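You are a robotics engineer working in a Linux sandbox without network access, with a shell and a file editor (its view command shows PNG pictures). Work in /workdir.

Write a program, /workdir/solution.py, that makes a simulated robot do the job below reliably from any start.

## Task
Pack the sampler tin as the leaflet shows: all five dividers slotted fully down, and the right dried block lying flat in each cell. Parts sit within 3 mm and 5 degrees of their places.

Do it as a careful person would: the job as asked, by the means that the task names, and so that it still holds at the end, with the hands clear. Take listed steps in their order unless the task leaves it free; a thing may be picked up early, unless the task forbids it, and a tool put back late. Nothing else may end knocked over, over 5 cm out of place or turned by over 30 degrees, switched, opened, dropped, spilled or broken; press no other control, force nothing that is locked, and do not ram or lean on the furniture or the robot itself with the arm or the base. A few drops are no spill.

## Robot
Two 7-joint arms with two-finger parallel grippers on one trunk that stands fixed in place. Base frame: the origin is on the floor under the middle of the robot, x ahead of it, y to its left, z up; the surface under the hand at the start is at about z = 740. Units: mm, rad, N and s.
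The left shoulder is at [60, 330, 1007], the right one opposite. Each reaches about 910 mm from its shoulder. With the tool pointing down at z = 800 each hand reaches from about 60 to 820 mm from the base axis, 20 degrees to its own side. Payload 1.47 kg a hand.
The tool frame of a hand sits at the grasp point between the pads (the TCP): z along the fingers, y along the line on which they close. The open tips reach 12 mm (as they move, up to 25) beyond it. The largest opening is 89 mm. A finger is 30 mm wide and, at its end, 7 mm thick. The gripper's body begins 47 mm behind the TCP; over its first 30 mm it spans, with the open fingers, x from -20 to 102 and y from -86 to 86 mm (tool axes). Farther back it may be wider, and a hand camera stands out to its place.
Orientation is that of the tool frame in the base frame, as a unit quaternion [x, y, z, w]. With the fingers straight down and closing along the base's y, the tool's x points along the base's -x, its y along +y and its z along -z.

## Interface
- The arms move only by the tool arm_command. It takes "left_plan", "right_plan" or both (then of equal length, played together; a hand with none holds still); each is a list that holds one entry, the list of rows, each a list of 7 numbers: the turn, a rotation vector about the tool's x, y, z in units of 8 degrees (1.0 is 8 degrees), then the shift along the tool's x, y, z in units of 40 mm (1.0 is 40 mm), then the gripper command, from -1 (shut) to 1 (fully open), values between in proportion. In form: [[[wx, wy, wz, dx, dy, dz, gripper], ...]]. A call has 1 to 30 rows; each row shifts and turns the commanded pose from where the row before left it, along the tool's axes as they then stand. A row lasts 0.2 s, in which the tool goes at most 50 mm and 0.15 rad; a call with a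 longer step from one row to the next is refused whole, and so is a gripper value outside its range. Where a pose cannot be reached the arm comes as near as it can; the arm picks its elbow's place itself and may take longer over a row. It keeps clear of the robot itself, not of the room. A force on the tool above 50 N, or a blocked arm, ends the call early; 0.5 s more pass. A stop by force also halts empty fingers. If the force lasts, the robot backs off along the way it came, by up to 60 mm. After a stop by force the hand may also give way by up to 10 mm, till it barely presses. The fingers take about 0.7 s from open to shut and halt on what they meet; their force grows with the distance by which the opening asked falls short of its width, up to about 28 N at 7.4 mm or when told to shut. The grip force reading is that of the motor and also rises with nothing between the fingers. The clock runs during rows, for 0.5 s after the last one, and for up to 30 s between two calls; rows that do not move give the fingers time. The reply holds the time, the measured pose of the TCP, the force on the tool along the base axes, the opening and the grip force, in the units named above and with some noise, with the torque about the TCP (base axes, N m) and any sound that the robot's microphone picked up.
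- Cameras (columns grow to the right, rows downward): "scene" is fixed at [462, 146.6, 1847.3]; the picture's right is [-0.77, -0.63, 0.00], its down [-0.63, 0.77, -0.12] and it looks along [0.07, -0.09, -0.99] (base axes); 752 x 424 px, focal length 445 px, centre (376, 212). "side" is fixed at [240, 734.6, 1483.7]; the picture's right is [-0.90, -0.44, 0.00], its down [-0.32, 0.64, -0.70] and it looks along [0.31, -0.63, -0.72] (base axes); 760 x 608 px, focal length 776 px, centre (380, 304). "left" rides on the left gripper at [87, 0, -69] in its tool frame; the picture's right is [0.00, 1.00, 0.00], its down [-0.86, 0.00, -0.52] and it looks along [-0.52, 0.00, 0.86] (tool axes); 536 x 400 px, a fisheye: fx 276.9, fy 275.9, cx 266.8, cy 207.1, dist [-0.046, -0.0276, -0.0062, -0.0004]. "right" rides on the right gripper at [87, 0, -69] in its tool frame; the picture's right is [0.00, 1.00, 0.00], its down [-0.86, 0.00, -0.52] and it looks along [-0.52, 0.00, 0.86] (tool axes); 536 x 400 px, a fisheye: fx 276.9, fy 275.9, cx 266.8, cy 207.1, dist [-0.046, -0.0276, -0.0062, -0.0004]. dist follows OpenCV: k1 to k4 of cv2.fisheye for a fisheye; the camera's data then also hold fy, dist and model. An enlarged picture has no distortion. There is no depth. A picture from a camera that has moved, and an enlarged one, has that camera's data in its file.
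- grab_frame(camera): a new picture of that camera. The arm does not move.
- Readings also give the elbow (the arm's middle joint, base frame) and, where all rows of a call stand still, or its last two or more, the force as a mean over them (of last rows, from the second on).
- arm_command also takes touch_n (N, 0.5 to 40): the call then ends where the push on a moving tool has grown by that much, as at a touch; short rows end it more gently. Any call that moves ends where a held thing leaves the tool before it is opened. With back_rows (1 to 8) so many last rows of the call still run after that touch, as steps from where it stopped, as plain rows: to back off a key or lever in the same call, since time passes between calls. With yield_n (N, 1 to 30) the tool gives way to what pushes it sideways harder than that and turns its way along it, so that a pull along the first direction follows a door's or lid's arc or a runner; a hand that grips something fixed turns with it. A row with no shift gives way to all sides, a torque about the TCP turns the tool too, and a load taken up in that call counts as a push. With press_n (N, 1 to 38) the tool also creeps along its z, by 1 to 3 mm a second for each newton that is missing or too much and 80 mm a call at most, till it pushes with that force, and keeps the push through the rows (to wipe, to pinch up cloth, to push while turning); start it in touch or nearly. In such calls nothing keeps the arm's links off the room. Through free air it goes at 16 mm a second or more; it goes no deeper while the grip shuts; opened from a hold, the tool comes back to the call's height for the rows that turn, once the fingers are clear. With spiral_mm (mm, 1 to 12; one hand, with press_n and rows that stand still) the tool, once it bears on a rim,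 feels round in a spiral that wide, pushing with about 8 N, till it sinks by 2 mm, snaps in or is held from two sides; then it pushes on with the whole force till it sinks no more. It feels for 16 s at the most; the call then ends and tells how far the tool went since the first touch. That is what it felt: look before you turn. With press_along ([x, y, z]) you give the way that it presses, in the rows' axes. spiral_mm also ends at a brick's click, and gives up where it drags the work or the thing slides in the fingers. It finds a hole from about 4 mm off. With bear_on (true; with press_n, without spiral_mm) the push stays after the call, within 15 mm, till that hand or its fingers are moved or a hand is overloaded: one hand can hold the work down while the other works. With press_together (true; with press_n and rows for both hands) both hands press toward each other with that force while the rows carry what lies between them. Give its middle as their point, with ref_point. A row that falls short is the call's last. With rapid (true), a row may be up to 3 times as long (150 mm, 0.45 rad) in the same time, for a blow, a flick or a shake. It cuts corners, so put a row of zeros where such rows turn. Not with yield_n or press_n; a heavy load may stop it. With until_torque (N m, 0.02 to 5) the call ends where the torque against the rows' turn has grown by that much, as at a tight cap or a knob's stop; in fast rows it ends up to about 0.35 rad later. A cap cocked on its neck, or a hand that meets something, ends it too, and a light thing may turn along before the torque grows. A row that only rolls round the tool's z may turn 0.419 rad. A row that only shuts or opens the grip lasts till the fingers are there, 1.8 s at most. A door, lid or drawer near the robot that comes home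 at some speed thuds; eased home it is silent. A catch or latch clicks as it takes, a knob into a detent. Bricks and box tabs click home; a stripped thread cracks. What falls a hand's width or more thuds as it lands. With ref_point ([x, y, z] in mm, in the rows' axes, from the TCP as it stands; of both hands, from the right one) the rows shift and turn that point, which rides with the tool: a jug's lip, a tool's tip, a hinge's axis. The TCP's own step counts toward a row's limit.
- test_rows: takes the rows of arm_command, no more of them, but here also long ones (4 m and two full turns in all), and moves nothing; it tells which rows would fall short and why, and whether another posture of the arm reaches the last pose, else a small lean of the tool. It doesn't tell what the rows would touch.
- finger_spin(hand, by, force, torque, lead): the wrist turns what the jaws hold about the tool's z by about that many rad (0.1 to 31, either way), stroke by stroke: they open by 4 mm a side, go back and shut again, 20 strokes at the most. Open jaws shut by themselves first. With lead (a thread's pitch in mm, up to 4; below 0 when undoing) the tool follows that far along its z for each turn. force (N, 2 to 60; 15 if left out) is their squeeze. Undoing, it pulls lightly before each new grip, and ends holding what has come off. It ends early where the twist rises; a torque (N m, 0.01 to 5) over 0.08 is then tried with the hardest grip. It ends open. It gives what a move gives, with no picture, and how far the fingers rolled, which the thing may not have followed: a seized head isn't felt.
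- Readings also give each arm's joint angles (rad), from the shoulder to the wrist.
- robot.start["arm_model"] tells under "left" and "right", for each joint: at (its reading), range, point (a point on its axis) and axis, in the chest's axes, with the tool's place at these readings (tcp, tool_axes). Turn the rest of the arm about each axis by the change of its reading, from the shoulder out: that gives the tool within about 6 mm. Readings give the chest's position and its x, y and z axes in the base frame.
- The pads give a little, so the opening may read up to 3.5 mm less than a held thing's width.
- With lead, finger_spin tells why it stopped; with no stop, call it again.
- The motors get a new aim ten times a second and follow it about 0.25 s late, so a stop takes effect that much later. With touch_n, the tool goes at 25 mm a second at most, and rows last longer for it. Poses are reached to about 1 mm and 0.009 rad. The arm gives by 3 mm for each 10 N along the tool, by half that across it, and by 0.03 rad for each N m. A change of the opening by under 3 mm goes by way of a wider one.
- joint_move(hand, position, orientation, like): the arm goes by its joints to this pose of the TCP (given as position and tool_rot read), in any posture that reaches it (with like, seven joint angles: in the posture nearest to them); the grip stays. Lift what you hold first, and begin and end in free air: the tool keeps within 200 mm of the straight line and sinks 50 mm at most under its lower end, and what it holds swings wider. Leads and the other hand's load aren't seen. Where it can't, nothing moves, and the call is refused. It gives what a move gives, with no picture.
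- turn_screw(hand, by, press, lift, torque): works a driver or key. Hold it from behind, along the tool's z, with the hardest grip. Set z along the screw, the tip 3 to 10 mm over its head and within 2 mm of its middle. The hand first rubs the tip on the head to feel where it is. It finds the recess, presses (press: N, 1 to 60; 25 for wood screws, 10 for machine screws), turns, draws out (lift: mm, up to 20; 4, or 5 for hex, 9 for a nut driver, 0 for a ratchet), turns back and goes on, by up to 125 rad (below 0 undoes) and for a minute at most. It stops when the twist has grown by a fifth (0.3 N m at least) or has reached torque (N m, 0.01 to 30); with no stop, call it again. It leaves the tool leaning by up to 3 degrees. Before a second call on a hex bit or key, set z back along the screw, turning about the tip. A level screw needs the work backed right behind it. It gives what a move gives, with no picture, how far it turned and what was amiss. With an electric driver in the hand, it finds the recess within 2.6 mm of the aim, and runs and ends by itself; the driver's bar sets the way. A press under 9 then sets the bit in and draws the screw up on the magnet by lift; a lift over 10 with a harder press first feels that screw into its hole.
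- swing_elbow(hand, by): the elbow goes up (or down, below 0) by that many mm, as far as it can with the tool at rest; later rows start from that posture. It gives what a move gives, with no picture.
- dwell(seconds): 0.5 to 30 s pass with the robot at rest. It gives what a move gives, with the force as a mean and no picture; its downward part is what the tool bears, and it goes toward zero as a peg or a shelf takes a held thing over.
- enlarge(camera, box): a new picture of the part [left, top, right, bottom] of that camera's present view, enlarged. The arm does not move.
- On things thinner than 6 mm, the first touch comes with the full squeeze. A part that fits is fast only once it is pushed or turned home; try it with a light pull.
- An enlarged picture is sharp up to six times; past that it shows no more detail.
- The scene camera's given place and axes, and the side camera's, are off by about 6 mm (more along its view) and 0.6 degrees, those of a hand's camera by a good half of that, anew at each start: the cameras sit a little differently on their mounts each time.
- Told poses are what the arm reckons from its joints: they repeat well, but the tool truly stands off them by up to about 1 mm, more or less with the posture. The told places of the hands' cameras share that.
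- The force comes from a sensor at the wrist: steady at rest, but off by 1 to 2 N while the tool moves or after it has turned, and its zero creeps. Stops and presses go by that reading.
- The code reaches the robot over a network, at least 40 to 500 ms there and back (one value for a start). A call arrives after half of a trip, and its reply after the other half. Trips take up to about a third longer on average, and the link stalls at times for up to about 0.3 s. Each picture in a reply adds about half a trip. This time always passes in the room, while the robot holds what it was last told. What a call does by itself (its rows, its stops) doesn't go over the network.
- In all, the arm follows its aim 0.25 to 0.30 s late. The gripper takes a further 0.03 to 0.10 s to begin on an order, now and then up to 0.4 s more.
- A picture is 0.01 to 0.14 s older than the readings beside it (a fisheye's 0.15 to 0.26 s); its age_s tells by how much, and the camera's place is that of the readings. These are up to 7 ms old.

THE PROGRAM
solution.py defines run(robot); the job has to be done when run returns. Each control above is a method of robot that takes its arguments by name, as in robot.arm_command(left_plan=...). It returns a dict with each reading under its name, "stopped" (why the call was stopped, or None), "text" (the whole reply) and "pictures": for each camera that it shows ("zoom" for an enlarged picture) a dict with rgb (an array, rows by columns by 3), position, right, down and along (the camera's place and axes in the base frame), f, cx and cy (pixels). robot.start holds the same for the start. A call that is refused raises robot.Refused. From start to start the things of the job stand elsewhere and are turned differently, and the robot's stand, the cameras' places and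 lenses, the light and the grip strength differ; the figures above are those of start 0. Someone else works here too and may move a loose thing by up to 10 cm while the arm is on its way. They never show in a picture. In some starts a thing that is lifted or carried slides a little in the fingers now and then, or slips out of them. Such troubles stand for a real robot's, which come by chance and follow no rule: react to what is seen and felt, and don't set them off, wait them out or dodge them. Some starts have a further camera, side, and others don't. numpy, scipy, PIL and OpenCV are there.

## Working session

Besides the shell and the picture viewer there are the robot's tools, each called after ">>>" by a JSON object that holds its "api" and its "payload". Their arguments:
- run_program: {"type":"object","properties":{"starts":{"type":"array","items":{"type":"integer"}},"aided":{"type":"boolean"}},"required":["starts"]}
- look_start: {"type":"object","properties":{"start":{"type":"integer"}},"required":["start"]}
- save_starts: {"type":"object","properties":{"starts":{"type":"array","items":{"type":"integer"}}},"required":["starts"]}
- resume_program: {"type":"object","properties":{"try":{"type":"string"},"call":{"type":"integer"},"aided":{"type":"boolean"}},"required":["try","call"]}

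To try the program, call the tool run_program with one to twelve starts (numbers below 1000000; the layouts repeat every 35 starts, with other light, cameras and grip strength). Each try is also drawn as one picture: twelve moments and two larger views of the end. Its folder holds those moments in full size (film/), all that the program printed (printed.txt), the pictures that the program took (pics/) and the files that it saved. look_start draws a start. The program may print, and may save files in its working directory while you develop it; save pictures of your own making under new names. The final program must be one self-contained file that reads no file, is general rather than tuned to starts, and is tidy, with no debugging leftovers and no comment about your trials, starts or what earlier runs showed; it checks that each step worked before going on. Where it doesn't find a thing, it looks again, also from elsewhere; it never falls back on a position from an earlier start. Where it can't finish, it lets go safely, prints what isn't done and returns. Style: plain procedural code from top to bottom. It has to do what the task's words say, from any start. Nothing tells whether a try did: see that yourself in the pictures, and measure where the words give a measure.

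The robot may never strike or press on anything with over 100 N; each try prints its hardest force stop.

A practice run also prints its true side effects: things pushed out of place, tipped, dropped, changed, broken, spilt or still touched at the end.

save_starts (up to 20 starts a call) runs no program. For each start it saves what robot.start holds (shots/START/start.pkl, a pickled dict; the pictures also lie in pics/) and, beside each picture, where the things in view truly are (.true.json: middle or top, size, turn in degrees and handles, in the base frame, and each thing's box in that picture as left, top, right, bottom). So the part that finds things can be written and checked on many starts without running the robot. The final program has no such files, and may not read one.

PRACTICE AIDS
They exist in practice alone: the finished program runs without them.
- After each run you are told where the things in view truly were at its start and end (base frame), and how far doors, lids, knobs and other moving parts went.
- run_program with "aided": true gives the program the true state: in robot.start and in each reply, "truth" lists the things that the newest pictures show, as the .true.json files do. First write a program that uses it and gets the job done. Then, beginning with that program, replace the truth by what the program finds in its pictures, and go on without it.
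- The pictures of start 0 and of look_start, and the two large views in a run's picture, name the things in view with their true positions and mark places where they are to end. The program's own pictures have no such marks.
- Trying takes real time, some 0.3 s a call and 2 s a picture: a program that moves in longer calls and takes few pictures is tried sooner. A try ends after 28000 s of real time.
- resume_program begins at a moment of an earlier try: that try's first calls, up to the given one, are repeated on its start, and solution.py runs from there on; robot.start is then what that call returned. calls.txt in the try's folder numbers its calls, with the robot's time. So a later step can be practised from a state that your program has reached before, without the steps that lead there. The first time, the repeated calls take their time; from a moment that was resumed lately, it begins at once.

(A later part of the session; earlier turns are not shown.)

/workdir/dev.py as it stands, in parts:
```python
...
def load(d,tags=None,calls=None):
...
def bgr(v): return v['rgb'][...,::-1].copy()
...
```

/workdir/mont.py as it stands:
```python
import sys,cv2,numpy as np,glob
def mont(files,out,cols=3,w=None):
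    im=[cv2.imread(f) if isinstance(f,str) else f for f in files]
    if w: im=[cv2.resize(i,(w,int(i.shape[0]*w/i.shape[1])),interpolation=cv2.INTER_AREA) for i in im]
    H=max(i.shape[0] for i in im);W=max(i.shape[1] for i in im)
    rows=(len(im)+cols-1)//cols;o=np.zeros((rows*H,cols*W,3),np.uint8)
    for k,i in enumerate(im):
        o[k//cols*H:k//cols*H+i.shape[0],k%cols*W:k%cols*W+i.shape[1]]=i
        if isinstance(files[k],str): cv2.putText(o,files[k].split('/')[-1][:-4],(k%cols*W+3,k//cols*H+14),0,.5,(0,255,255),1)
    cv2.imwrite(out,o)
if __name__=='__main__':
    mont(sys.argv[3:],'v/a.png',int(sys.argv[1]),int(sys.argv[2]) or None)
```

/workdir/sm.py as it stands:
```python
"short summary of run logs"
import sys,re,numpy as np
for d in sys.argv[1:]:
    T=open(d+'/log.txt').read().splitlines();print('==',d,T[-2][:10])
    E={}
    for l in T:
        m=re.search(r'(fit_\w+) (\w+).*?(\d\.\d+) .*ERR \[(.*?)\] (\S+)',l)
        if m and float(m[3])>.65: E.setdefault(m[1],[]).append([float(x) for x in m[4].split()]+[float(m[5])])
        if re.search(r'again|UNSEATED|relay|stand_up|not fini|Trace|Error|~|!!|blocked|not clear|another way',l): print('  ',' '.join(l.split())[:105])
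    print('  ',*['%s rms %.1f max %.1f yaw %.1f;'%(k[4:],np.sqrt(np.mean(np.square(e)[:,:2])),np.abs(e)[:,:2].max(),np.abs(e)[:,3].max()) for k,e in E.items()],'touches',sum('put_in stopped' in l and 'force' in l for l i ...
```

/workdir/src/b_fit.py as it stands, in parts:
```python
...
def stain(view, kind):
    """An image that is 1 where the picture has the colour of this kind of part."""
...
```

>>> {"api": "run_program", "payload": {"starts": [2,7,8,11,15,16,19,48], "aided": true}}

```text
start 2: the program ran to its end; ended at 3279 s after 2405 calls; force stops 0; side effects: none; picture: runs/012_start2/film.png
truly, at the start (base frame, mm): sampler tin middle [605.0, -22.0, 758.0], turned -88.0 degrees; long divider middle [550.0, 232.0, 758.0], turned -89.0 degrees; long divider middle [594.0, 233.0, 758.0], turned -89.0 degrees; short divider middle [639.0, 235.0, 758.0], turned -89.0 degrees; short divider middle [684.0, 236.0, 758.0], turned -89.0 degrees; short divider middle [729.0, 237.0, 758.0], turned -89.0 degrees; dried beef block middle [554.0, -172.0, 763.0], turned 97.0 degrees; dried beef block middle [559.0, -296.0, 771.0], turned -81.0 degrees; dried beef block middle [568.0, -367.0, 771.0], turned -86.0 degrees; dried beef block middle [579.0, -470.0, 771.0], turned -107.0 degrees; dried strawberry block middle [623.0, -215.0, 771.0], turned -84.0 degrees; dried strawberry block middle [632.0, -287.0, 771.0], turned -83.0 degrees; dried corn block middle [641.0, -358.0, 771.0], turned -79.0 degrees; dried corn block middle [651.0, -429.0, 771.0], turned -86.0 degrees; dried corn block middle [696.0, -206.0, 771.0], turned -85.0 degrees; dried corn block middle [706.0, -277.0, 771.0], turned -86.0 degrees
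truly, at the end (base frame, mm): sampler tin middle [603.0, -20.0, 758.0], turned -89.0 degrees; long divider middle [628.0, -19.0, 760.0], turned -88.0 degrees; long divider middle [578.0, -20.0, 760.0], turned -89.0 degrees; short divider middle [602.0, -20.0, 760.0], turned 2.0 degrees; short divider middle [604.0, -70.0, 760.0], turned 2.0 degrees; short divider middle [601.0, 30.0, 760.0], turned 1.0 degrees; dried beef block middle [654.0, -95.0, 765.0], turned 92.0 degrees; dried beef block middle [603.0, 5.0, 765.0], turned 92.0 degrees; dried beef block middle [604.0, -46.0, 765.0], turned 2.0 degrees; dried beef block middle [551.0, 54.0, 765.0], turned -88.0 degrees; dried strawberry block middle [651.0, 56.0, 765.0], turned -178.0 degrees; dried strawberry block middle [555.0, -96.0, 765.0], turned 0.0 degrees; dried corn block middle [653.0, 7.0, 765.0], turned 93.0 degrees; dried corn block middle [602.0, 56.0, 765.0], turned 3.0 degrees; dried corn block middle [605.0, -96.0, 765.0], turned -176.0 degrees; dried corn block middle [553.0, -47.0, 765.0], turned -89.0 degrees

start 7: the program ran to its end; ended at 2533 s after 1886 calls; force stops 11, the hardest at 76 N; side effects: none; picture: runs/012_start7/film.png
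truly, at the start (base frame, mm): sampler tin middle [539.0, 103.0, 758.0], turned -103.0 degrees; long divider middle [497.0, 377.0, 758.0], turned -91.0 degrees; long divider middle [542.0, 376.0, 758.0], turned -91.0 degrees; short divider middle [587.0, 375.0, 758.0], turned -91.0 degrees; short divider middle [632.0, 374.0, 758.0], turned -91.0 degrees; short divider middle [677.0, 373.0, 758.0], turned -91.0 degrees; dried beef block middle [512.0, -117.0, 771.0], turned -88.0 degrees; dried beef block middle [512.0, -189.0, 771.0], turned -89.0 degrees; dried beef block middle [512.0, -261.0, 771.0], turned -93.0 degrees; dried beef block middle [512.0, -333.0, 771.0], turned -88.0 degrees; dried strawberry block middle [576.0, -94.0, 771.0], turned -21.0 degrees; dried strawberry block middle [576.0, -194.0, 771.0], turned 118.0 degrees; dried corn block middle [586.0, -261.0, 771.0], turned -86.0 degrees; dried corn block middle [586.0, -333.0, 771.0], turned -93.0 degrees; dried corn block middle [660.0, -117.0, 771.0], turned -93.0 degrees; dried corn block middle [660.0, -189.0, 771.0], turned -93.0 degrees
truly, at the end (base frame, mm): sampler tin middle [524.0, 99.0, 758.0], turned -109.0 degrees; long divider middle [501.0, 108.0, 760.0], turned 71.0 degrees; long divider middle [548.0, 91.0, 760.0], turned -109.0 degrees; short divider middle [525.0, 100.0, 760.0], turned 160.0 degrees; short divider middle [540.0, 147.0, 760.0], turned 161.0 degrees; short divider middle [508.0, 52.0, 760.0], turned 161.0 degrees; dried beef block middle [533.0, 123.0, 765.0], turned -19.0 degrees; dried beef block middle [548.0, 10.0, 765.0], turned -109.0 degrees; dried beef block middle [516.0, 76.0, 765.0], turned 156.0 degrees; dried beef block middle [501.0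, 187.0, 765.0], turned 161.0 degrees; dried strawberry block middle [597.0, 155.0, 765.0], turned -20.0 degrees; dried strawberry block middle [452.0, 45.0, 765.0], turned -108.0 degrees; dried corn block middle [500.0, 28.0, 765.0], turned -17.0 degrees; dried corn block middle [469.0, 91.0, 765.0], turned 161.0 degrees; dried corn block middle [581.0, 106.0, 765.0], turned -21.0 degrees; dried corn block middle [550.0, 170.0, 765.0], turned -110.0 degrees

start 8: the program ran to its end; ended at 1440 s after 1037 calls; force stops 0; side effects: none; picture: runs/012_start8/film.png
truly, at the start (base frame, mm): sampler tin middle [656.0, -10.0, 758.0], turned 177.0 degrees; long divider middle [594.0, 251.0, 758.0], turned -96.0 degrees; long divider middle [639.0, 247.0, 758.0], turned -96.0 degrees; short divider middle [684.0, 242.0, 758.0], turned -96.0 degrees; short divider middle [728.0, 237.0, 758.0], turned -96.0 degrees; short divider middle [773.0, 233.0, 758.0], turned -96.0 degrees; dried beef block middle [612.0, -217.0, 771.0], turned -88.0 degrees; dried beef block middle [612.0, -289.0, 771.0], turned -89.0 degrees; dried beef block middle [612.0, -361.0, 771.0], turned -93.0 degrees; dried beef block middle [612.0, -433.0, 771.0], turned -88.0 degrees; dried strawberry block middle [680.0, -228.0, 771.0], turned 96.0 degrees; dried strawberry block middle [686.0, -289.0, 771.0], turned -90.0 degrees; dried corn block middle [686.0, -361.0, 771.0], turned -86.0 degrees; dried corn block middle [686.0, -433.0, 771.0], turned -93.0 degrees; dried corn block middle [760.0, -217.0, 771.0], turned -93.0 degrees; dried corn block middle [760.0, -289.0, 771.0], turned -93.0 degrees
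truly, at the end (base frame, mm): sampler tin middle [656.0, -10.0, 758.0], turned 177.0 degrees; long divider middle [657.0, 15.0, 760.0], turned 177.0 degrees; long divider middle [654.0, -35.0, 760.0], turned -3.0 degrees; short divider middle [656.0, -10.0, 760.0], turned 87.0 degrees; short divider middle [706.0, -13.0, 760.0], turned -93.0 degrees; short divider middle [605.0, -7.0, 760.0], turned 87.0 degrees; dried beef block middle [733.0, 36.0, 765.0], turned 177.0 degrees; dried beef block middle [681.0, -10.0, 765.0], turned 177.0 degrees; dried beef block middle [578.0, -55.0, 765.0], turned -94.0 degrees; dried beef block middle [631.0, -8.0, 765.0], turned -3.0 degrees; dried strawberry block middle [583.0, 45.0, 765.0], turned 88.0 degrees; dried strawberry block middle [728.0, -64.0, 765.0], turned -93.0 degrees; dried corn block middle [579.0, -5.0, 765.0], turned -5.0 degrees; dried corn block middle [634.0, 43.0, 765.0], turned 87.0 degrees; dried corn block middle [679.0, -62.0, 765.0], turned -2.0 degrees; dried corn block middle [732.0, -14.0, 765.0], turned -94.0 degrees

start 11: the program ran to its end; ended at 1584 s after 1181 calls; force stops 1, the hardest at 62 N; side effects: none; picture: runs/012_start11/film.png
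truly, at the start (base frame, mm): sampler tin middle [587.0, 26.0, 758.0], turned -100.0 degrees; long divider middle [550.0, 294.0, 758.0], turned -93.0 degrees; long divider middle [595.0, 291.0, 758.0], turned -93.0 degrees; short divider middle [639.0, 289.0, 758.0], turned -93.0 degrees; short divider middle [684.0, 287.0, 758.0], turned -93.0 degrees; short divider middle [729.0, 285.0, 758.0], turned -93.0 degrees; dried beef block middle [544.0, -171.0, 771.0], turned -88.0 degrees; dried beef block middle [544.0, -243.0, 771.0], turned -88.0 degrees; dried beef block middle [545.0, -315.0, 771.0], turned -93.0 degrees; dried beef block middle [546.0, -387.0, 771.0], turned -88.0 degrees; dried strawberry block middle [618.0, -170.0, 771.0], turned -91.0 degrees; dried strawberry block middle [618.0, -242.0, 771.0], turned -90.0 degrees; dried corn block middle [619.0, -314.0, 771.0], turned -86.0 degrees; dried corn block middle [620.0, -386.0, 771.0], turned -93.0 degrees; dried corn block middle [692.0, -169.0, 771.0], turned -92.0 degrees; dried corn block middle [692.0, -241.0, 771.0], turned -93.0 degrees
truly, at the end (base frame, mm): sampler tin middle [589.0, 30.0, 758.0], turned -101.0 degrees; long divider middle [565.0, 35.0, 760.0], turned 79.0 degrees; long divider middle [614.0, 26.0, 760.0], turned 79.0 degrees; short divider middle [589.0, 30.0, 760.0], turned 169.0 degrees; short divider middle [599.0, 80.0, 760.0], turned 169.0 degrees; short divider middle [580.0, -18.0, 760.0], turned 170.0 degrees; dried beef block middle [553.0, 116.0, 765.0], turned 170.0 degrees; dried beef block middle [584.0, 5.0, 765.0], turned -100.0 degrees; dried beef block middle [595.0, 54.0, 765.0], turned -100.0 degrees; dried beef block middle [626.0,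 -54.0, 765.0], turned -100.0 degrees; dried strawberry block middle [526.0, -34.0, 765.0], turned -99.0 degrees; dried strawberry block middle [652.0, 95.0, 765.0], turned -99.0 degrees; dried corn block middle [535.0, 14.0, 765.0], turned -99.0 degrees; dried corn block middle [576.0, -46.0, 765.0], turned 171.0 degrees; dried corn block middle [603.0, 105.0, 765.0], turned -99.0 degrees; dried corn block middle [644.0, 46.0, 765.0], turned -99.0 degrees

start 15: the program ran to its end; ended at 1895 s after 1132 calls; force stops 0; side effects: none; picture: runs/012_start15/film.png
truly, at the start (base frame, mm): sampler tin middle [652.0, 146.0, 758.0], turned 173.0 degrees; long divider middle [548.0, 431.0, 758.0], turned -80.0 degrees; long divider middle [592.0, 439.0, 758.0], turned -80.0 degrees; short divider middle [636.0, 447.0, 758.0], turned -80.0 degrees; short divider middle [681.0, 454.0, 758.0], turned -80.0 degrees; short divider middle [725.0, 462.0, 758.0], turned -80.0 degrees; dried beef block middle [562.0, -17.0, 771.0], turned -88.0 degrees; dried beef block middle [562.0, -89.0, 771.0], turned -89.0 degrees; dried beef block middle [562.0, -161.0, 771.0], turned -93.0 degrees; dried beef block middle [562.0, -233.0, 771.0], turned -88.0 degrees; dried strawberry block middle [643.0, 5.0, 771.0], turned 178.0 degrees; dried strawberry block middle [636.0, -89.0, 771.0], turned -90.0 degrees; dried corn block middle [636.0, -161.0, 771.0], turned -86.0 degrees; dried corn block middle [646.0, -276.0, 767.0], turned 24.0 degrees; dried corn block middle [710.0, -17.0, 771.0], turned -93.0 degrees; dried corn block middle [710.0, -89.0, 771.0], turned -93.0 degrees
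truly, at the end (base frame, mm): sampler tin middle [652.0, 146.0, 758.0], turned 173.0 degrees; long divider middle [548.0, 431.0, 758.0], turned -80.0 degrees; long divider middle [655.0, 171.0, 760.0], turned 174.0 degrees; short divider middle [636.0, 447.0, 758.0], turned -80.0 degrees; short divider middle [681.0, 454.0, 758.0], turned -80.0 degrees; short divider middle [725.0, 462.0, 758.0], turned -80.0 degrees; dried beef block middle [562.0, -17.0, 771.0], turned -88.0 degrees; dried beef block middle [562.0, -89.0, 771.0], turned -89.0 degrees; dried beef block middle [562.0, -161.0, 771.0], turned -93.0 degrees; dried beef block middle [562.0, -233.0, 771.0], turned -88.0 degrees; dried strawberry block middle [643.0, 5.0, 771.0], turned 178.0 degrees; dried strawberry block middle [636.0, -89.0, 771.0], turned -90.0 degrees; dried corn block middle [636.0, -161.0, 771.0], turned -86.0 degrees; dried corn block middle [646.0, -276.0, 767.0], turned 24.0 degrees; dried corn block middle [710.0, -17.0, 771.0], turned -93.0 degrees; dried corn block middle [710.0, -89.0, 771.0], turned -93.0 degrees

start 16: the program ran to its end; ended at 1638 s after 1321 calls; force stops 0; side effects: none; picture: runs/012_start16/film.png
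truly, at the start (base frame, mm): sampler tin middle [646.0, -36.0, 758.0], turned -122.0 degrees; long divider middle [597.0, 234.0, 758.0], turned -93.0 degrees; long divider middle [642.0, 232.0, 758.0], turned -93.0 degrees; short divider middle [687.0, 230.0, 758.0], turned -93.0 degrees; short divider middle [732.0, 228.0, 758.0], turned -93.0 degrees; short divider middle [777.0, 226.0, 758.0], turned -93.0 degrees; dried beef block middle [612.0, -217.0, 771.0], turned -88.0 degrees; dried beef block middle [612.0, -289.0, 771.0], turned -89.0 degrees; dried beef block middle [612.0, -361.0, 771.0], turned -93.0 degrees; dried beef block middle [612.0, -433.0, 771.0], turned -88.0 degrees; dried strawberry block middle [686.0, -217.0, 771.0], turned -91.0 degrees; dried strawberry block middle [686.0, -289.0, 771.0], turned -90.0 degrees; dried corn block middle [686.0, -361.0, 771.0], turned -86.0 degrees; dried corn block middle [686.0, -433.0, 771.0], turned -93.0 degrees; dried corn block middle [760.0, -217.0, 771.0], turned -93.0 degrees; dried corn block middle [760.0, -289.0, 771.0], turned -93.0 degrees
truly, at the end (base frame, mm): sampler tin middle [648.0, -37.0, 758.0], turned -122.0 degrees; long divider middle [628.0, -23.0, 760.0], turned -122.0 degrees; long divider middle [670.0, -50.0, 760.0], turned 58.0 degrees; short divider middle [649.0, -37.0, 760.0], turned -32.0 degrees; short divider middle [676.0, 6.0, 760.0], turned -32.0 degrees; short divider middle [623.0, -79.0, 760.0], turned -32.0 degrees; dried beef block middle [635.0, -58.0, 765.0], turned 148.0 degrees; dried beef block middle [651.0, -127.0, 765.0], turned -32.0 degrees; dried beef block middle [662.0, -15.0, 765.0], turned -33.0 degrees; dried beef block middle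 [645.0, 55.0, 765.0], turned 58.0 degrees; dried strawberry block middle [733.0, 1.0, 765.0], turned -120.0 degrees; dried strawberry block middle [566.0, -74.0, 765.0], turned -120.0 degrees; dried corn block middle [591.0, -31.0, 765.0], turned -31.0 degrees; dried corn block middle [609.0, -100.0, 765.0], turned -122.0 degrees; dried corn block middle [689.0, 28.0, 765.0], turned -32.0 degrees; dried corn block middle [704.0, -41.0, 765.0], turned -32.0 degrees

start 19: the program ran to its end; ended at 3333 s after 2269 calls; force stops 0; side effects: tin block8 broken; picture: runs/012_start19/film.png
truly, at the start (base frame, mm): sampler tin middle [695.0, 59.0, 758.0], turned -170.0 degrees; long divider middle [596.0, 285.0, 758.0], turned -90.0 degrees; long divider middle [641.0, 285.0, 758.0], turned -90.0 degrees; short divider middle [686.0, 285.0, 758.0], turned -90.0 degrees; short divider middle [731.0, 285.0, 758.0], turned -90.0 degrees; short divider middle [776.0, 285.0, 758.0], turned -90.0 degrees; dried beef block middle [607.0, -160.0, 771.0], turned -97.0 degrees; dried beef block middle [597.0, -232.0, 771.0], turned -97.0 degrees; dried beef block middle [586.0, -303.0, 771.0], turned -102.0 degrees; dried beef block middle [575.0, -374.0, 771.0], turned -97.0 degrees; dried strawberry block middle [681.0, -171.0, 771.0], turned -100.0 degrees; dried strawberry block middle [670.0, -243.0, 771.0], turned -99.0 degrees; dried corn block middle [659.0, -314.0, 771.0], turned -95.0 degrees; dried corn block middle [643.0, -400.0, 771.0], turned 117.0 degrees; dried corn block middle [754.0, -182.0, 771.0], turned -101.0 degrees; dried corn block middle [743.0, -254.0, 771.0], turned -102.0 degrees
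truly, at the end (base frame, mm): sampler tin middle [698.0, 58.0, 758.0], turned -171.0 degrees; long divider middle [695.0, 82.0, 760.0], turned -171.0 degrees; long divider middle [703.0, 33.0, 760.0], turned 9.0 degrees; short divider middle [699.0, 58.0, 760.0], turned 99.0 degrees; short divider middle [748.0, 65.0, 760.0], turned -81.0 degrees; short divider middle [650.0, 50.0, 760.0], turned 98.0 degrees; dried beef block middle [632.0, -5.0, 765.0], turned -81.0 degrees; dried beef block middle [724.0, 62.0, 765.0], turned -171.0 degrees; dried beef block middle [674.0, 54.0, 765.0], turned -171.0 degrees; dried beef block middle [766.0, 118.0, 765.0], turned -172.0 degrees; dried strawberry block middle [681.0, -171.0, 771.0], turned -100.0 degrees; dried strawberry block middle [669.0, -243.0, 771.0], turned -98.0 degrees; dried corn block middle [623.0, 47.0, 765.0], turned -80.0 degrees; dried corn block middle [666.0, 104.0, 765.0], turned -171.0 degrees; dried corn block middle [732.0, 14.0, 765.0], turned -83.0 degrees; dried corn block middle [774.0, 70.0, 765.0], turned -172.0 degrees

start 48: the program ran to its end; ended at 1889 s after 1452 calls; force stops 0; side effects: none; picture: runs/012_start48/film.png
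truly, at the start (base frame, mm): sampler tin middle [616.0, 165.0, 758.0], turned -90.0 degrees; long divider middle [541.0, 426.0, 758.0], turned -89.0 degrees; long divider middle [586.0, 427.0, 758.0], turned -89.0 degrees; short divider middle [631.0, 428.0, 758.0], turned -89.0 degrees; short divider middle [676.0, 429.0, 758.0], turned -89.0 degrees; short divider middle [721.0, 430.0, 758.0], turned -89.0 degrees; dried beef block middle [552.0, -29.0, 771.0], turned -80.0 degrees; dried beef block middle [562.0, -100.0, 771.0], turned -80.0 degrees; dried beef block middle [573.0, -171.0, 771.0], turned -85.0 degrees; dried beef block middle [583.0, -242.0, 771.0], turned -80.0 degrees; dried strawberry block middle [628.0, -3.0, 771.0], turned -146.0 degrees; dried strawberry block middle [636.0, -89.0, 771.0], turned -82.0 degrees; dried corn block middle [646.0, -161.0, 771.0], turned -78.0 degrees; dried corn block middle [658.0, -248.0, 771.0], turned -169.0 degrees; dried corn block middle [699.0, -8.0, 771.0], turned -84.0 degrees; dried corn block middle [709.0, -79.0, 771.0], turned -85.0 degrees
truly, at the end (base frame, mm): sampler tin middle [622.0, 159.0, 758.0], turned -92.0 degrees; long divider middle [597.0, 159.0, 760.0], turned 88.0 degrees; long divider middle [647.0, 158.0, 760.0], turned 88.0 degrees; short divider middle [622.0, 159.0, 760.0], turned 179.0 degrees; short divider middle [624.0, 209.0, 760.0], turned 179.0 degrees; short divider middle [620.0, 109.0, 760.0], turned 179.0 degrees; dried beef block middle [574.0, 236.0, 765.0], turned -92.0 degrees; dried beef block middle [621.0, 133.0, 765.0], turned -2.0 degrees; dried beef block middle [622.0, 184.0, 765.0], turned -92.0 degrees; dried beef block middle [671.0, 82.0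, 765.0], turned -1.0 degrees; dried strawberry block middle [570.0, 84.0, 765.0], turned 177.0 degrees; dried strawberry block middle [675.0, 232.0, 765.0], turned 178.0 degrees; dried corn block middle [572.0, 134.0, 765.0], turned 89.0 degrees; dried corn block middle [620.0, 83.0, 765.0], turned -94.0 degrees; dried corn block middle [625.0, 235.0, 765.0], turned 180.0 degrees; dried corn block middle [673.0, 184.0, 765.0], turned 177.0 degrees
```

```bash
cd /workdir && rm -rf runs/*/pics; for s in 15 7 11 8 16 48; do python sm.py runs/012_start$s | cut -c1-110 | head -24; done; grep -h align runs/012_start11/log.txt
```

```text
== runs/012_start15 trying aga
   85 148 stand_up
   85 148 relay
   trying again: the long divider cannot be gripped
   160 272 stand_up
   160 272 relay
   trying again: the long divider cannot be gripped
   202 335 stand_up
   202 335 relay
   trying again: the long divider cannot be gripped
   244 399 stand_up
   244 399 relay
   trying again: the long divider cannot be gripped
   286 466 stand_up
   286 466 relay
   trying again: the long divider cannot be gripped
   328 535 stand_up
   328 535 relay
   trying again: the long divider cannot be gripped
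   370 606 stand_up
   370 606 relay
   trying again: the long divider cannot be gripped
   412 676 stand_up
   412 676 relay
== runs/012_start7 1877 2523 
   121 193 stand_up
   121 193 relay
   trying again: stopped in row 12 (right hand): the force on the tool passed its limit at 50 N (the reading
   167 265 stand_up
   167 265 relay
   trying again: the long divider cannot be gripped
   209 324 stand_up
   209 324 relay
   !! 213 pick_up right hand out of reach, row 11 (row 11: the arm would meet the other arm; short by 23.0 m
   trying again: right hand out of reach, approached as far as the arm can
   going another way: joint_move was refused: it found no way there; nothing moved
   the right hand is not clear yet: stopped in row 3 (left hand): the force on the tool passed its limit at 
   260 403 stand_up
   260 403 relay
   trying again: the long divider cannot be gripped
   302 463 stand_up
   302 463 relay
   trying again: stopped in row 11 (right hand): the force on the tool passed its limit at 50 N (the reading
   ! 309 let_go stopped in row 1 (left hand): the arm was blocked (hand on t (880.6, 0.1)
   348 530 stand_up
   348 530 relay
   ! 352 pick_up stopped in row 13 (right hand): the arm was blocked (hand on (883.5, -1.1)
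   trying again: stopped in row 13 (right hand): the arm was blocked (hand on the other arm); the commanded 
== runs/012_start11 1175 1573 
   85 139 stand_up
   85 139 relay
   trying again: the fingers met something beside the long divider
   136 227 stand_up
   136 227 relay
   !! 140 pick_up right hand out of reach, row 12 (row 12: the arm would meet the other arm; short by 8.0 mm
   trying again: right hand out of reach, approached as far as the arm can
   182 303 stand_up
   182 303 relay
   !! 186 pick_up right hand out of reach, row 11 (row 11: the arm would meet the other arm; short by 11.0 m
   trying again: right hand out of reach, approached as far as the arm can
   trying again: stopped in row 2 (left hand): the held thing left the tool; the commanded pose is now the m
   tin rms 1.1 max 3.3 yaw 1.0; divider rms 1.2 max 2.2 yaw 0.7; block rms 0.7 max 2.0 yaw 2.2; touches 2 meas
== runs/012_start8 1031 1429 
   UNSEATED beef [ 0.1 0.6 -3.2 -0. -2. 0.2]
   852 1205 relay
   trying again: the fingers met something beside the beef
   tin rms 0.8 max 2.0 yaw 0.4; divider rms 1.0 max 1.7 yaw 0.5; block rms 0.7 max 2.0 yaw 1.2; touches 2 meas
== runs/012_start16 1315 1628 
   ! 209 put_in stopped in row 5 (left hand): it sank and bears again, or is (783.8, 0.4)
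   ! 241 put_in stopped in row 5 (left hand): it sank and bears again, or is (781.9, 0.2)
   trying again: the beef has moved
   537 710 relay
   568 750 relay
   trying again: stopped in row 9 (right hand): the held thing left the tool; the commanded pose is now the 
   trying again: stopped in row 8 (right hand): the held thing left the tool; the commanded pose is now the 
   999 1279 relay
   trying again: stopped in row 1 (right hand): the held thing left the tool; the commanded pose is now the 
   tin rms 0.6 max 1.6 yaw 0.4; divider rms 0.4 max 1.0 yaw 0.5; block rms 0.4 max 1.2 yaw 45.0; touches 3 mea
== runs/012_start48 1446 1878 
   ! 178 put_in stopped in row 5 (left hand): it sank and bears again, or is (782.2, 0.6)
   trying again: the short divider slipped out
   287 445 stand_up
   trying again: the short divider was not gripped
   338 522 stand_up
   338 522 relay
   trying again: the fingers met something beside the short divider
   386 594 stand_up
   trying again: the short divider was not gripped
   440 673 stand_up
   trying again: the short divider was not gripped
   494 755 stand_up
   trying again: the short divider was not gripped
   545 833 stand_up
   UNSEATED short divider [ 4.1 -0.3 -7.3 0.2 -2.8 0.5]
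   ! 609 put_in stopped in row 5 (left hand): it sank and bears again, or is (776.6, 0.5)
   trying again: stopped in row 1 (right hand): the held thing left the tool; the commanded pose is now the 
   UNSEATED beef [ 1.8 -1.3 0. -0. 0. -0.9]
   tin rms 0.6 max 2.1 yaw 0.8; divider rms 0.9 max 4.0 yaw 0.8; block rms 0.6 max 1.6 yaw 1.4; touches 4 meas
  65  106 fit_tin align 1.0 [-3.7 -0.3 -0. ] ERR [ 1.2 -1.4  0.7] -0.4 tilt 0.1/0
  65  106 fit_tin align 0.98 [-2.5  2.1  0.2] ERR [-0.8  0.1  0.4] -0.2 tilt 0.1/0
  65  106 fit_tin align 1.0 [-3.9  1.2  0. ] ERR [-0.3 -1.3  0.2] -0.4 tilt 0.1/0
  65  106 align right [-2.9  1.  -3.   0.4 -0.2 -0.1]
  76  127 fit_tin align 0.98 [ 0.9  1.  -0. ] ERR [ 0.8  3.3 -0.3] -0.5 tilt 0.1/0
  76  127 fit_tin align 1.0 [-1.2  0.5 -0. ] ERR [0.9 1.2 0.3] -0.4 tilt 0.1/0
  76  127 fit_tin align 1.0 [-0.1 -0.1 -0. ] ERR [1.7 2.1 0.2] -0.5 tilt 0.1/0
  76  127 align left [ 2.5 -3.7  1.6 -0.2  0.4  0.4]
```

```bash
cd /workdir && for s in 15 7 11; do grep fit_divider runs/012_start$s/log.txt | head -5; done; cat > show.py <<'E'
"show.py RUN call,call.. [cols width kind]"
from dev import *
d=sys.argv[1];calls=eval('['+sys.argv[2]+']');cols=int(sys.argv[3]) if len(sys.argv)>3 else 3;w=int(sys.argv[4]) if len(sys.argv)>4 else 0
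ims=[]
for v in load(d,None,calls):
    im=bgr(v);cv2.putText(im,'%d %s'%(v['call'],v['tag']),(5,20),0,.6,(0,255,255),1);ims.append(im)
    if len(sys.argv)>5: ims.append(np.uint8(np.dstack([stain(v,sys.argv[5])*255]*3)))
mont(ims,'v/a.png',cols,w or None)
E
python show.py runs/012_start15 '*range(80,86)' 2 0 'long divider'
```

```text
  85  148 fit_divider long divider 0.78 [550.  431.4 769.6] ERR [ 2.   0.4 11.6] -0.2 tilt 33.9/0
 127  222 fit_divider long divider 0.94 [591.4 438.8 756.8] ERR [-0.6 -0.2 -1.2] -0.2 tilt 0.0/0
 154  263 fit_divider long divider 0.93 [654.9 170.4 759.7] ERR [-0.1 -0.6 -0.3] -0.6 tilt 0.3/0
 160  272 fit_divider long divider 0.79 [550.  431.6 769.7] ERR [ 2.   0.6 11.7] -0.1 tilt 34.3/0
 202  335 fit_divider long divider 0.78 [550.2 431.  769.5] ERR [ 2.2  0.  11.5] -0.1 tilt 34.6/0
  85  126 fit_divider long divider 0.93 [497.2 376.4 757.8] ERR [ 0.2 -0.6 -0.2] -0.2 tilt 0.3/0
 115  186 fit_divider long divider 0.94 [516.8 107.9 761. ] ERR [-0.2 -1.1  1. ] -0.1 tilt 0.0/0
 121  193 fit_divider long divider 0.81 [544.5 376.7 769.6] ERR [ 2.5  0.7 11.6] 0.0 tilt 32.8/0
 167  265 fit_divider long divider 0.84 [540.2 371.5 758. ] ERR [-1.8 -4.5  0. ] 0.4 tilt 32.9/0
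 209  324 fit_divider long divider 0.81 [544.9 376.2 770.2] ERR [ 2.9  0.2 12.2] -0.1 tilt 33.0/0
  85  139 fit_divider long divider 0.8 [552.1 294.6 768.5] ERR [ 2.1  0.6 10.5] 0.5 tilt 35.2/0
 136  227 fit_divider long divider 0.79 [552.1 295.  768.4] ERR [ 2.1  1.  10.4] 0.5 tilt 34.6/0
 182  303 fit_divider long divider 0.78 [552.2 294.3 768.9] ERR [ 2.2  0.3 10.9] 0.4 tilt 35.2/0
 228  382 fit_divider long divider 0.9 [549.1 293.4 757.2] ERR [-0.9 -0.6 -0.8] 0.5 tilt 0.2/0
 259  428 fit_divider long divider 0.94 [563.1  32.4 758.8] ERR [ 0.1  1.4 -1.2] -0.3 tilt 0.2/0
```

View /workdir/v/a.png

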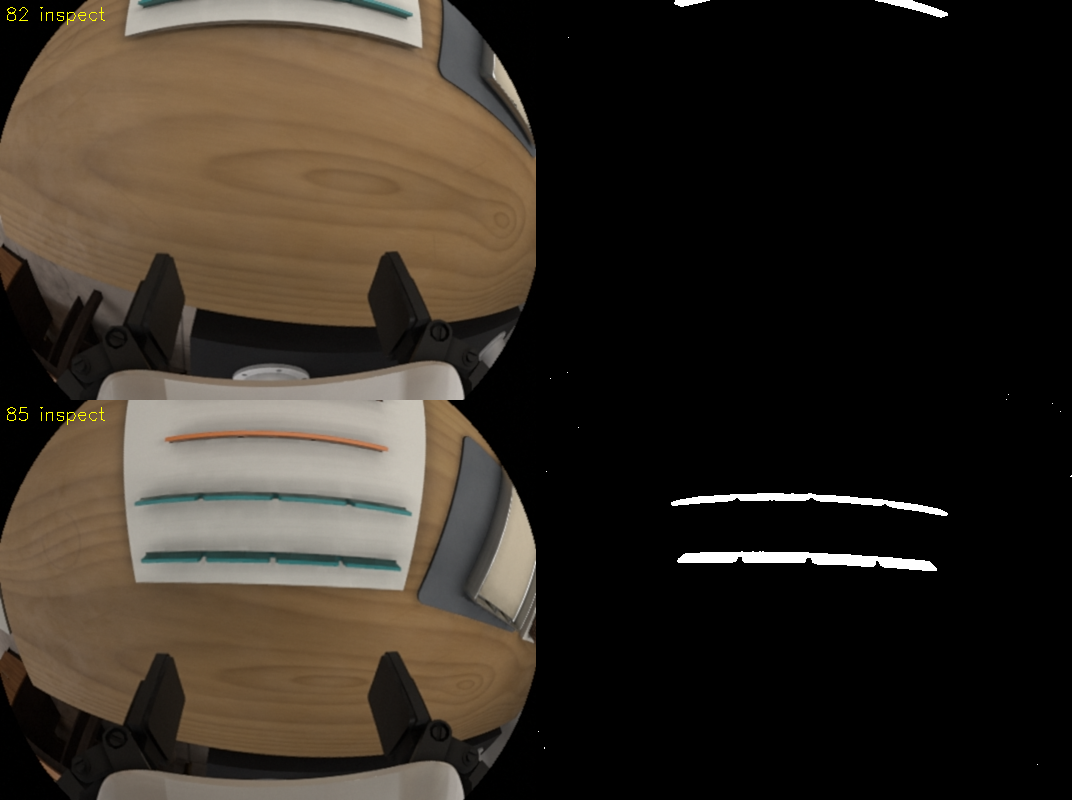

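```bash
cd /workdir && awk '$1>=240 && $1<=615 || /again/' runs/012_start48/log.txt | grep -v "fit_tin\|survey" | cut -c1-130; python - <<'E'
import pickle
L=pickle.load(open('runs/012_start48/log.pkl','rb'))
for i in range(290,303):
    n,k,r,t=L[i]
    if 'left_position' in r: print(i+1,n,t,r['left_position'],r['left_finger_gap'],r['left_finger_force'],r['left_contact_force'],r.get('stopped'))
E
python show.py runs/012_start48 '*range(282,297),*range(333,348)' 3
```

```text
      ! 178 put_in stopped in row 5 (left hand): it sank and bears again, or is (782.2, 0.6)
 243  385 close_on 2.7 25.4
trying again: the short divider slipped out
 287  445 fit_divider short divider 0.9 [740.  432.1 756.3] ERR [ 1.  -0.9  0.3] -0.7 tilt 88.0/90
 287  445 stand_up
 287  445 pick_up short divider left cost 0.4 lean 90 off -42 tilt 2
trying again: the short divider was not gripped
 338  522 fit_divider short divider 0.88 [725.1 435.6 755.5] ERR [ 0.1 -1.4 -0.5] -0.1 tilt 80.1/90
 338  522 stand_up
 338  522 relay
 338  522 pick_up short divider left cost 1.2 lean 90 off -60 tilt 10
trying again: the fingers met something beside the short divider
 386  594 fit_divider short divider 0.82 [725.2 435.7 755.2] ERR [ 0.2 -1.3 -0.8] -0.1 tilt 82.5/90
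 386  594 stand_up
 386  594 pick_up short divider left cost 0.8 lean 90 off -42 tilt 8
trying again: the short divider was not gripped
 440  673 fit_divider short divider 0.84 [720.4 436.5 755.1] ERR [ 0.4 -1.5 -0.9] 0.6 tilt 89.1/90
 440  673 stand_up
 440  673 pick_up short divider left cost 0.3 lean 90 off 42 tilt 1
trying again: the short divider was not gripped
 494  755 fit_divider short divider 0.91 [734.9 435.9 756.1] ERR [ 0.9 -0.1  0.1] -0.6 tilt 86.0/90
 494  755 stand_up
 494  755 pick_up short divider left cost 0.4 lean 90 off -42 tilt 4
trying again: the short divider was not gripped
 545  833 fit_divider short divider 0.89 [730.6 437.6 755.9] ERR [ 0.6 -0.4 -0.1] -0.8 tilt 89.4/90
 545  833 stand_up
 545  833 pick_up short divider left cost 0.4 lean 90 off -42 tilt 1
 552  846 close_on 21.8 27.7
 569  872 close_on 2.7 25.2
 590  899 fit_divider short divider 0.94 [616.  115.1 753. ] ERR [-4.  -0.9 -7. ] 0.2 tilt 2.7/0
 590  899 pick_up short divider left cost 0.6 lean 0 off 0 tilt 3
 600  916 close_on 2.7 24.7
      ! 609 put_in stopped in row 5 (left hand): it sank and bears again, or is (776.6, 0.5)
trying again: stopped in row 1 (right hand): the held thing left the tool; the commanded pose is now the measured one
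291 dwell pick_up [730.2, 391.2, 806.0] 39.8 0.0 [-0.7, 0.5, -0.3] None
293 arm_command pick_up [728.9, 391.9, 780.1] 39.8 0.2 [-0.1, 0.5, 3.1] None
294 arm_command pick_up [730.6, 391.5, 780.6] 28.1 1.5 [2.0, -0.2, 3.6] None
295 arm_command pick_up [730.3, 391.2, 782.4] 0.0 22.0 [1.3, -0.3, 6.1] None
296 dwell pick_up [730.2, 391.2, 782.4] 0.0 22.4 [0.9, -0.2, 6.0] None
297 arm_command let_go [729.9, 391.3, 782.9] 12.1 0.2 [-0.4, 0.3, 1.6] None
298 dwell let_go [729.9, 391.2, 783.1] 12.1 0.1 [-0.2, 0.2, 1.5] None
299 arm_command let_go [728.6, 391.3, 797.8] 12.1 0.1 [0.2, -0.4, -0.1] None
300 arm_command let_go [729.4, 390.9, 863.2] 12.1 0.1 [0.1, -0.2, 0.2] None
301 arm_command  [578.2, 377.1, 936.9] 12.1 0.1 [0.0, 0.2, 0.3] None
302 joint_move  [389.9, 339.9, 989.5] 12.1 0.1 [0.1, 0.6, 0.5] None
303 arm_command survey [390.1, 339.9, 989.6] 12.1 0.1 [-0.1, 0.4, 0.2] None
```

View /workdir/v/a.png

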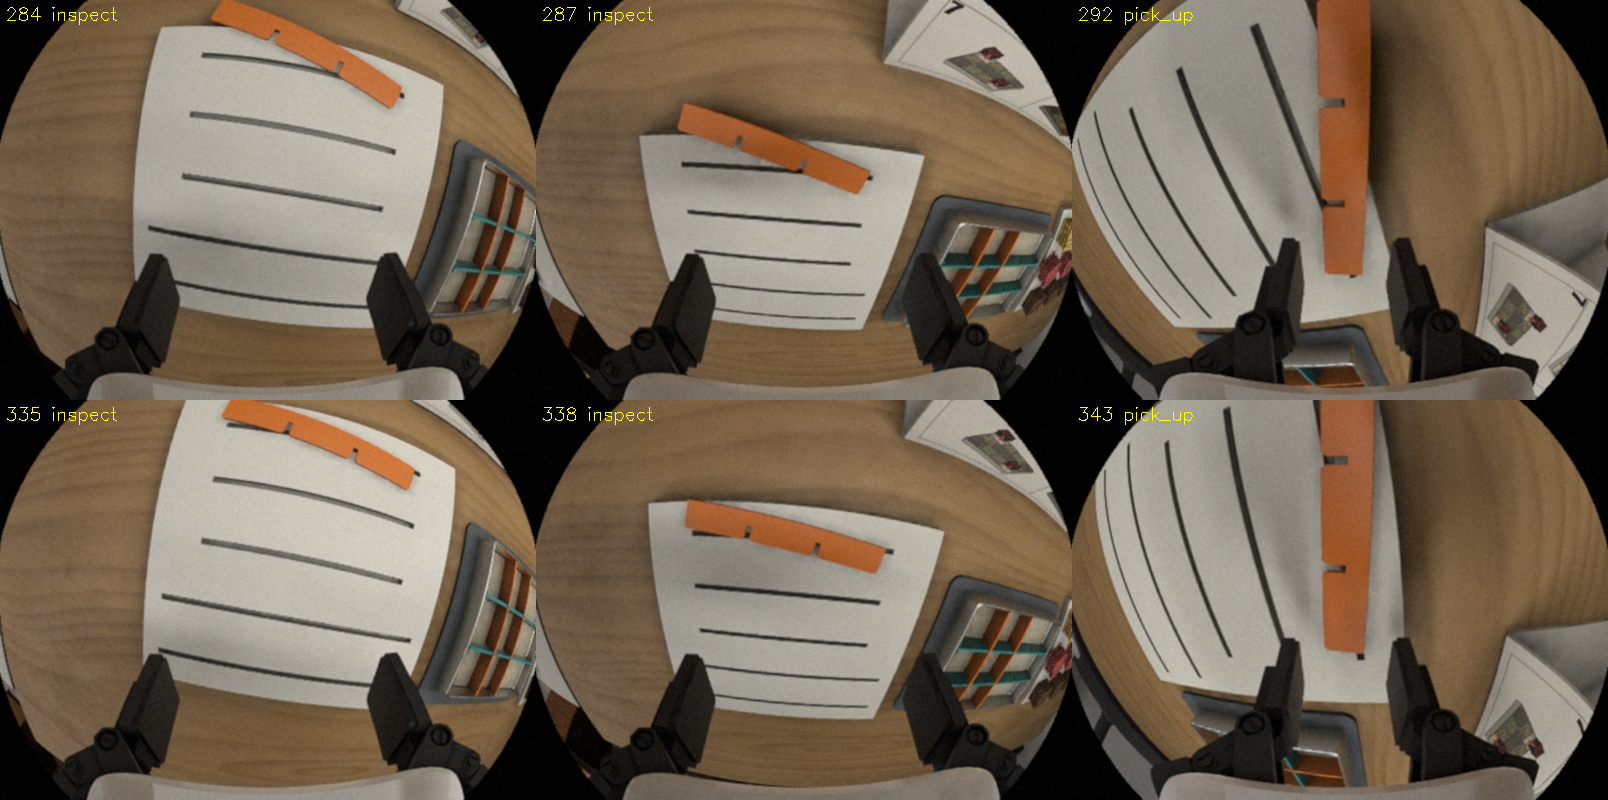

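```bash
cd /workdir && f(){ grep -v "fit_tin\|survey\|close_on\|fit_divider" runs/012_start$1/log.txt | tr -s ' ' | cut -c1-112; }; f 2 | sed -n '20,200p' | grep -B3 -A1 "again\|relay" | head -60; echo; echo ==== 16; f 16 | grep -B1 -A3 "relay" | head -24
```

```text
 SEATED corn [ 1.1 -0.2 0.4 -0.4 0. -0.4]
 759 971 fit_block strawberry 0.97 [ 623.3 -215.5 771.2] ERR [ 0.3 -0.5 0.2] -0.2 tilt 0.5/0
 759 971 pick_up strawberry right cost 2.0 lean 5 off 0 tilt 5
trying again: the strawberry was not gripped
 814 1048 fit_block strawberry 0.95 [ 620.9 -216. 771.2] ERR [-1.1 0. 0.2] -0.9 tilt 0.4/0
 814 1048 pick_up strawberry right cost 2.3 lean 5 off 0 tilt 5
trying again: the strawberry was not gripped
 874 1138 fit_block strawberry 0.95 [ 618.9 -216.2 770.8] ERR [-1.1 -0.2 -0.2] -0.5 tilt 1.1/0
 874 1138 pick_up strawberry right cost 2.3 lean 5 off 0 tilt 5
trying again: the strawberry was not gripped
 934 1227 fit_block strawberry 0.96 [ 617. -216.1 770.1] ERR [-1. -0.1 -0.9] -1.0 tilt 0.5/0
 934 1227 pick_up strawberry right cost 2.3 lean 5 off 0 tilt 5
trying again: the strawberry was not gripped
 994 1309 fit_block strawberry 0.96 [ 615.2 -216. 770.4] ERR [-0.8 -0. -0.6] -0.8 tilt 0.8/0
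 994 1309 pick_up strawberry right cost 2.3 lean 5 off 0 tilt 5
trying again: the strawberry was not gripped
1054 1396 fit_block strawberry 0.96 [ 613.2 -216.1 771.1] ERR [-0.8 -0.1 0.1] -0.2 tilt 0.4/0
1054 1396 pick_up strawberry right cost 2.3 lean 5 off 0 tilt 5
trying again: the strawberry was not gripped
1118 1486 fit_block strawberry 0.96 [ 611.2 -216.1 770.6] ERR [-0.8 -0.1 -0.4] -0.0 tilt 0.5/0
1118 1486 pick_up strawberry right cost 2.3 lean 5 off 0 tilt 5
trying again: the strawberry was not gripped
1176 1570 fit_block strawberry 0.96 [ 609.6 -216.1 770. ] ERR [-1.4 -0.1 -1. ] -0.4 tilt 0.9/0
1176 1570 pick_up strawberry right cost 2.3 lean 5 off 0 tilt 5
trying again: the strawberry was not gripped
1234 1655 fit_block strawberry 0.96 [ 608.9 -216. 770.6] ERR [-1.1 0. -0.4] -1.0 tilt 0.4/0
1234 1655 pick_up strawberry right cost 2.3 lean 5 off 0 tilt 5
trying again: the strawberry was not gripped
1296 1749 fit_block strawberry 0.95 [ 607.6 -215.9 770.8] ERR [-1.4 -0.9 -0.2] -0.0 tilt 1.0/0
1296 1749 pick_up strawberry right cost 2.3 lean 5 off 0 tilt 5
trying again: the strawberry was not gripped
1356 1836 fit_block strawberry 0.96 [ 605.9 -215.8 770.7] ERR [-1.1 -0.8 -0.3] 0.0 tilt 0.9/0
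1356 1836 pick_up strawberry right cost 2.3 lean 5 off 0 tilt 5
trying again: the strawberry was not gripped
1414 1924 fit_block strawberry 0.95 [ 603.9 -215.9 770.7] ERR [-1.1 -0.9 -0.3] 0.2 tilt 0.6/0
1414 1924 pick_up strawberry right cost 2.3 lean 5 off 0 tilt 5
trying again: the strawberry was not gripped
1472 2010 fit_block strawberry 0.96 [ 601.7 -216. 770.8] ERR [-1.3 0. -0.2] 0.2 tilt 1.4/0
1472 2010 pick_up strawberry right cost 2.3 lean 5 off 0 tilt 5
trying again: the strawberry was not gripped
1530 2091 fit_block strawberry 0.95 [ 599.3 -216.2 770.7] ERR [-0.7 -0.2 -0.3] -0.4 tilt 0.5/0
1530 2091 pick_up strawberry right cost 2.3 lean 5 off 0 tilt 5
trying again: the strawberry was not gripped
1590 2178 fit_block strawberry 0.95 [ 597.6 -216. 770.8] ERR [-1.4 -1. -0.2] -0.2 tilt 1.0/0
1590 2178 pick_up strawberry right cost 2.3 lean 5 off 0 tilt 5
trying again: the strawberry was not gripped
1654 2272 fit_block strawberry 0.96 [ 595.1 -216. 770.5] ERR [-0.9 -0. -0.5] -0.9 tilt 0.6/0
1654 2272 pick_up strawberry right cost 2.3 lean 5 off 0 tilt 5
trying again: the strawberry was not gripped
1714 2356 fit_block strawberry 0.97 [ 593.6 -215.8 770.7] ERR [-1.4 -0.8 -0.3] -0.1 tilt 1.2/0
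1714 2356 pick_up strawberry right cost 2.3 lean 5 off 0 tilt 5
trying again: the strawberry was not gripped
1774 2445 fit_block strawberry 0.96 [ 591.8 -215.9 770.7] ERR [-1.2 -0.9 -0.3] -0.2 tilt 1.4/0
1774 2445 pick_up strawberry right cost 2.3 lean 5 off 0 tilt 5
trying again: the strawberry was not gripped
1834 2535 fit_block strawberry 0.96 [ 590.6 -215.8 770.5] ERR [-0.4 -0.8 -0.5] 0.0 tilt 1.4/0
1834 2535 pick_up strawberry right cost 2.3 lean 5 off 0 tilt 5
trying again: the strawberry was not gripped
1898 2631 fit_block strawberry 0.96 [ 588.4 -216. 770. ] ERR [-0.6 -1. -1. ] 0.1 tilt 1.5/0
1898 2631 pick_up strawberry right cost 2.3 lean 5 off 0 tilt 5

==== 16
 537 710 fit_block pea 0.99 [ 760. -501.4 761.6] 
 537 710 relay
 537 710 pick_up pea right cost 20.5 lean 90 off 0 tilt 5
 568 750 fit_block pea 1.0 [430. -0.5 761.3] 
 568 750 relay
 568 750 pick_up pea left cost 11.1 lean 45 off 0 tilt 45
 600 801 fit_block pea 0.99 [430.6 0.5 755.3] 
 600 801 pick_up pea left cost 1.8 lean 0 off 0 tilt 0
--
 999 1279 fit_block strawberry 0.98 [ 662.9 -299.1 775.7] ERR [-0.1 -0.1 -0.3] -45.0 tilt 87.7/90
 999 1279 relay
 999 1279 pick_up strawberry right cost 6.3 lean 30 off 0 tilt 58
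1030 1319 fit_block strawberry 0.98 [430.6 0.4 755.9] ERR [-0.4 -0.6 -0.1] 0.1 tilt 0.5/0
1030 1319 pick_up strawberry right cost 1.8 lean 0 off 0 tilt 0
```

```bash
cd /workdir && f(){ grep -v "fit_tin\|survey\|fit_divider" runs/012_start$1/log.txt | tr -s ' ' | cut -c1-112; }; f 19 | sed -n '30,200p' | grep -B2 -A2 "again\|relay\|UNS" | head -50; f 19 | tail -5
```

```text
 SEATED corn [-0.5 0.3 -0.2 -0.1 -0.2 1.8]
 708 998 fit_block corn 0.99 [ 743.2 -254.5 771.7] ERR [ 0.2 -0.5 0.7] 0.2 tilt 0.7/0
 708 998 relay
 708 998 pick_up corn right cost 0.2 lean 0 off 0 tilt 0
 717 1013 close_on 42.0 5.8
--
 799 1128 close_on 42.0 6.0
 823 1156 fit_block corn 0.96 [732.1 13.2 765. ] ERR [ 1.1 -0.8 0. ] 0.0 tilt 1.6/0
 UNSEATED corn [ 1.3 1.9 -0. -0. 0.2 -1.7]
 823 1156 nudge
 ! 828 nudge stopped in row 15 (right hand): the force on the tool change (808.6, 0.1)
--
 854 1192 fit_block strawberry 0.98 [ 670.1 -243.4 770.8] ERR [ 0.1 -0.4 -0.2] -0.3 tilt 0.9/0
 854 1192 pick_up strawberry right cost 2.0 lean 5 off 0 tilt 5
trying again: the strawberry was not gripped
 914 1284 fit_block strawberry 0.92 [ 670.3 -243.9 771.1] ERR [ 0.3 -0.9 0.1] 0.3 tilt 2.1/0
 914 1284 pick_up strawberry right cost 2.0 lean 5 off 0 tilt 5
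trying again: the strawberry was not gripped
 976 1379 fit_block strawberry 0.91 [ 669.7 -243.9 770.4] ERR [-0.3 -0.9 -0.6] 0.4 tilt 1.1/0
 976 1379 pick_up strawberry right cost 2.0 lean 5 off 0 tilt 5
trying again: the strawberry was not gripped
1038 1469 fit_block strawberry 0.9 [ 669.4 -244. 771. ] ERR [-0.6 -1. -0. ] 0.5 tilt 0.8/0
1038 1469 pick_up strawberry right cost 2.0 lean 5 off 0 tilt 5
trying again: the strawberry was not gripped
1098 1558 fit_block strawberry 0.91 [ 669.5 -243.9 770.6] ERR [-0.5 -0.9 -0.4] 0.6 tilt 0.9/0
1098 1558 pick_up strawberry right cost 2.0 lean 5 off 0 tilt 5
trying again: the strawberry was not gripped
1158 1647 fit_block strawberry 0.91 [ 669.3 -243.8 770.2] ERR [ 0.3 -0.8 -0.8] 0.7 tilt 1.0/0
1158 1647 pick_up strawberry right cost 2.0 lean 5 off 0 tilt 5
trying again: the strawberry was not gripped
1218 1736 fit_block strawberry 0.91 [ 669.5 -243.9 771. ] ERR [ 0.5 -0.9 -0. ] 1.6 tilt 0.9/0
1218 1736 pick_up strawberry right cost 2.0 lean 5 off 0 tilt 5
trying again: the strawberry was not gripped
1280 1829 fit_block strawberry 0.9 [ 668.9 -243.9 770.8] ERR [-0.1 -0.9 -0.2] 0.7 tilt 0.9/0
1280 1829 pick_up strawberry right cost 2.0 lean 5 off 0 tilt 5
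trying again: the strawberry was not gripped
1340 1921 fit_block strawberry 0.9 [ 669.5 -243.8 771.2] ERR [ 0.5 -0.8 0.2] 2.3 tilt 1.0/0
1340 1921 pick_up strawberry right cost 2.0 lean 5 off 0 tilt 5
trying again: the strawberry was not gripped
1400 2013 fit_block strawberry 0.91 [ 669.3 -243.8 770.6] ERR [-0.7 -0.8 -0.4] 0.8 tilt 1.1/0
1400 2013 pick_up strawberry right cost 2.0 lean 5 off 0 tilt 5
trying again: the strawberry was not gripped
1462 2107 fit_block strawberry 0.91 [ 670.1 -244. 770.9] ERR [ 0.1 -1. -0.1] -0.5 tilt 2.9/0
1462 2107 pick_up strawberry right cost 2.0 lean 5 off 0 tilt 5
trying again: the strawberry was not gripped
1522 2197 fit_block strawberry 0.92 [ 669.9 -244. 770.7] ERR [-0.1 -1. -0.3] -0.2 tilt 2.3/0
1522 2197 pick_up strawberry right cost 2.0 lean 5 off 0 tilt 5
trying again: the strawberry was not gripped
1582 2285 fit_block strawberry 0.91 [ 669.8 -243.9 769.9] ERR [-0.2 -0.9 -1.1] 0.8 tilt 1.2/0
1582 2285 pick_up strawberry right cost 2.0 lean 5 off 0 tilt 5
trying again: the strawberry was not gripped
2254 3305 fit_block strawberry 0.92 [ 669.6 -244.4 771. ] ERR [ 0.6 -1.4 0. ] -0.4 tilt 2.4/0
2254 3305 pick_up strawberry right cost 2.0 lean 5 off 0 tilt 5
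trying again: the strawberry was not gripped
not finished: a strawberry could not be packed; not in place: strawberry, strawberry
```

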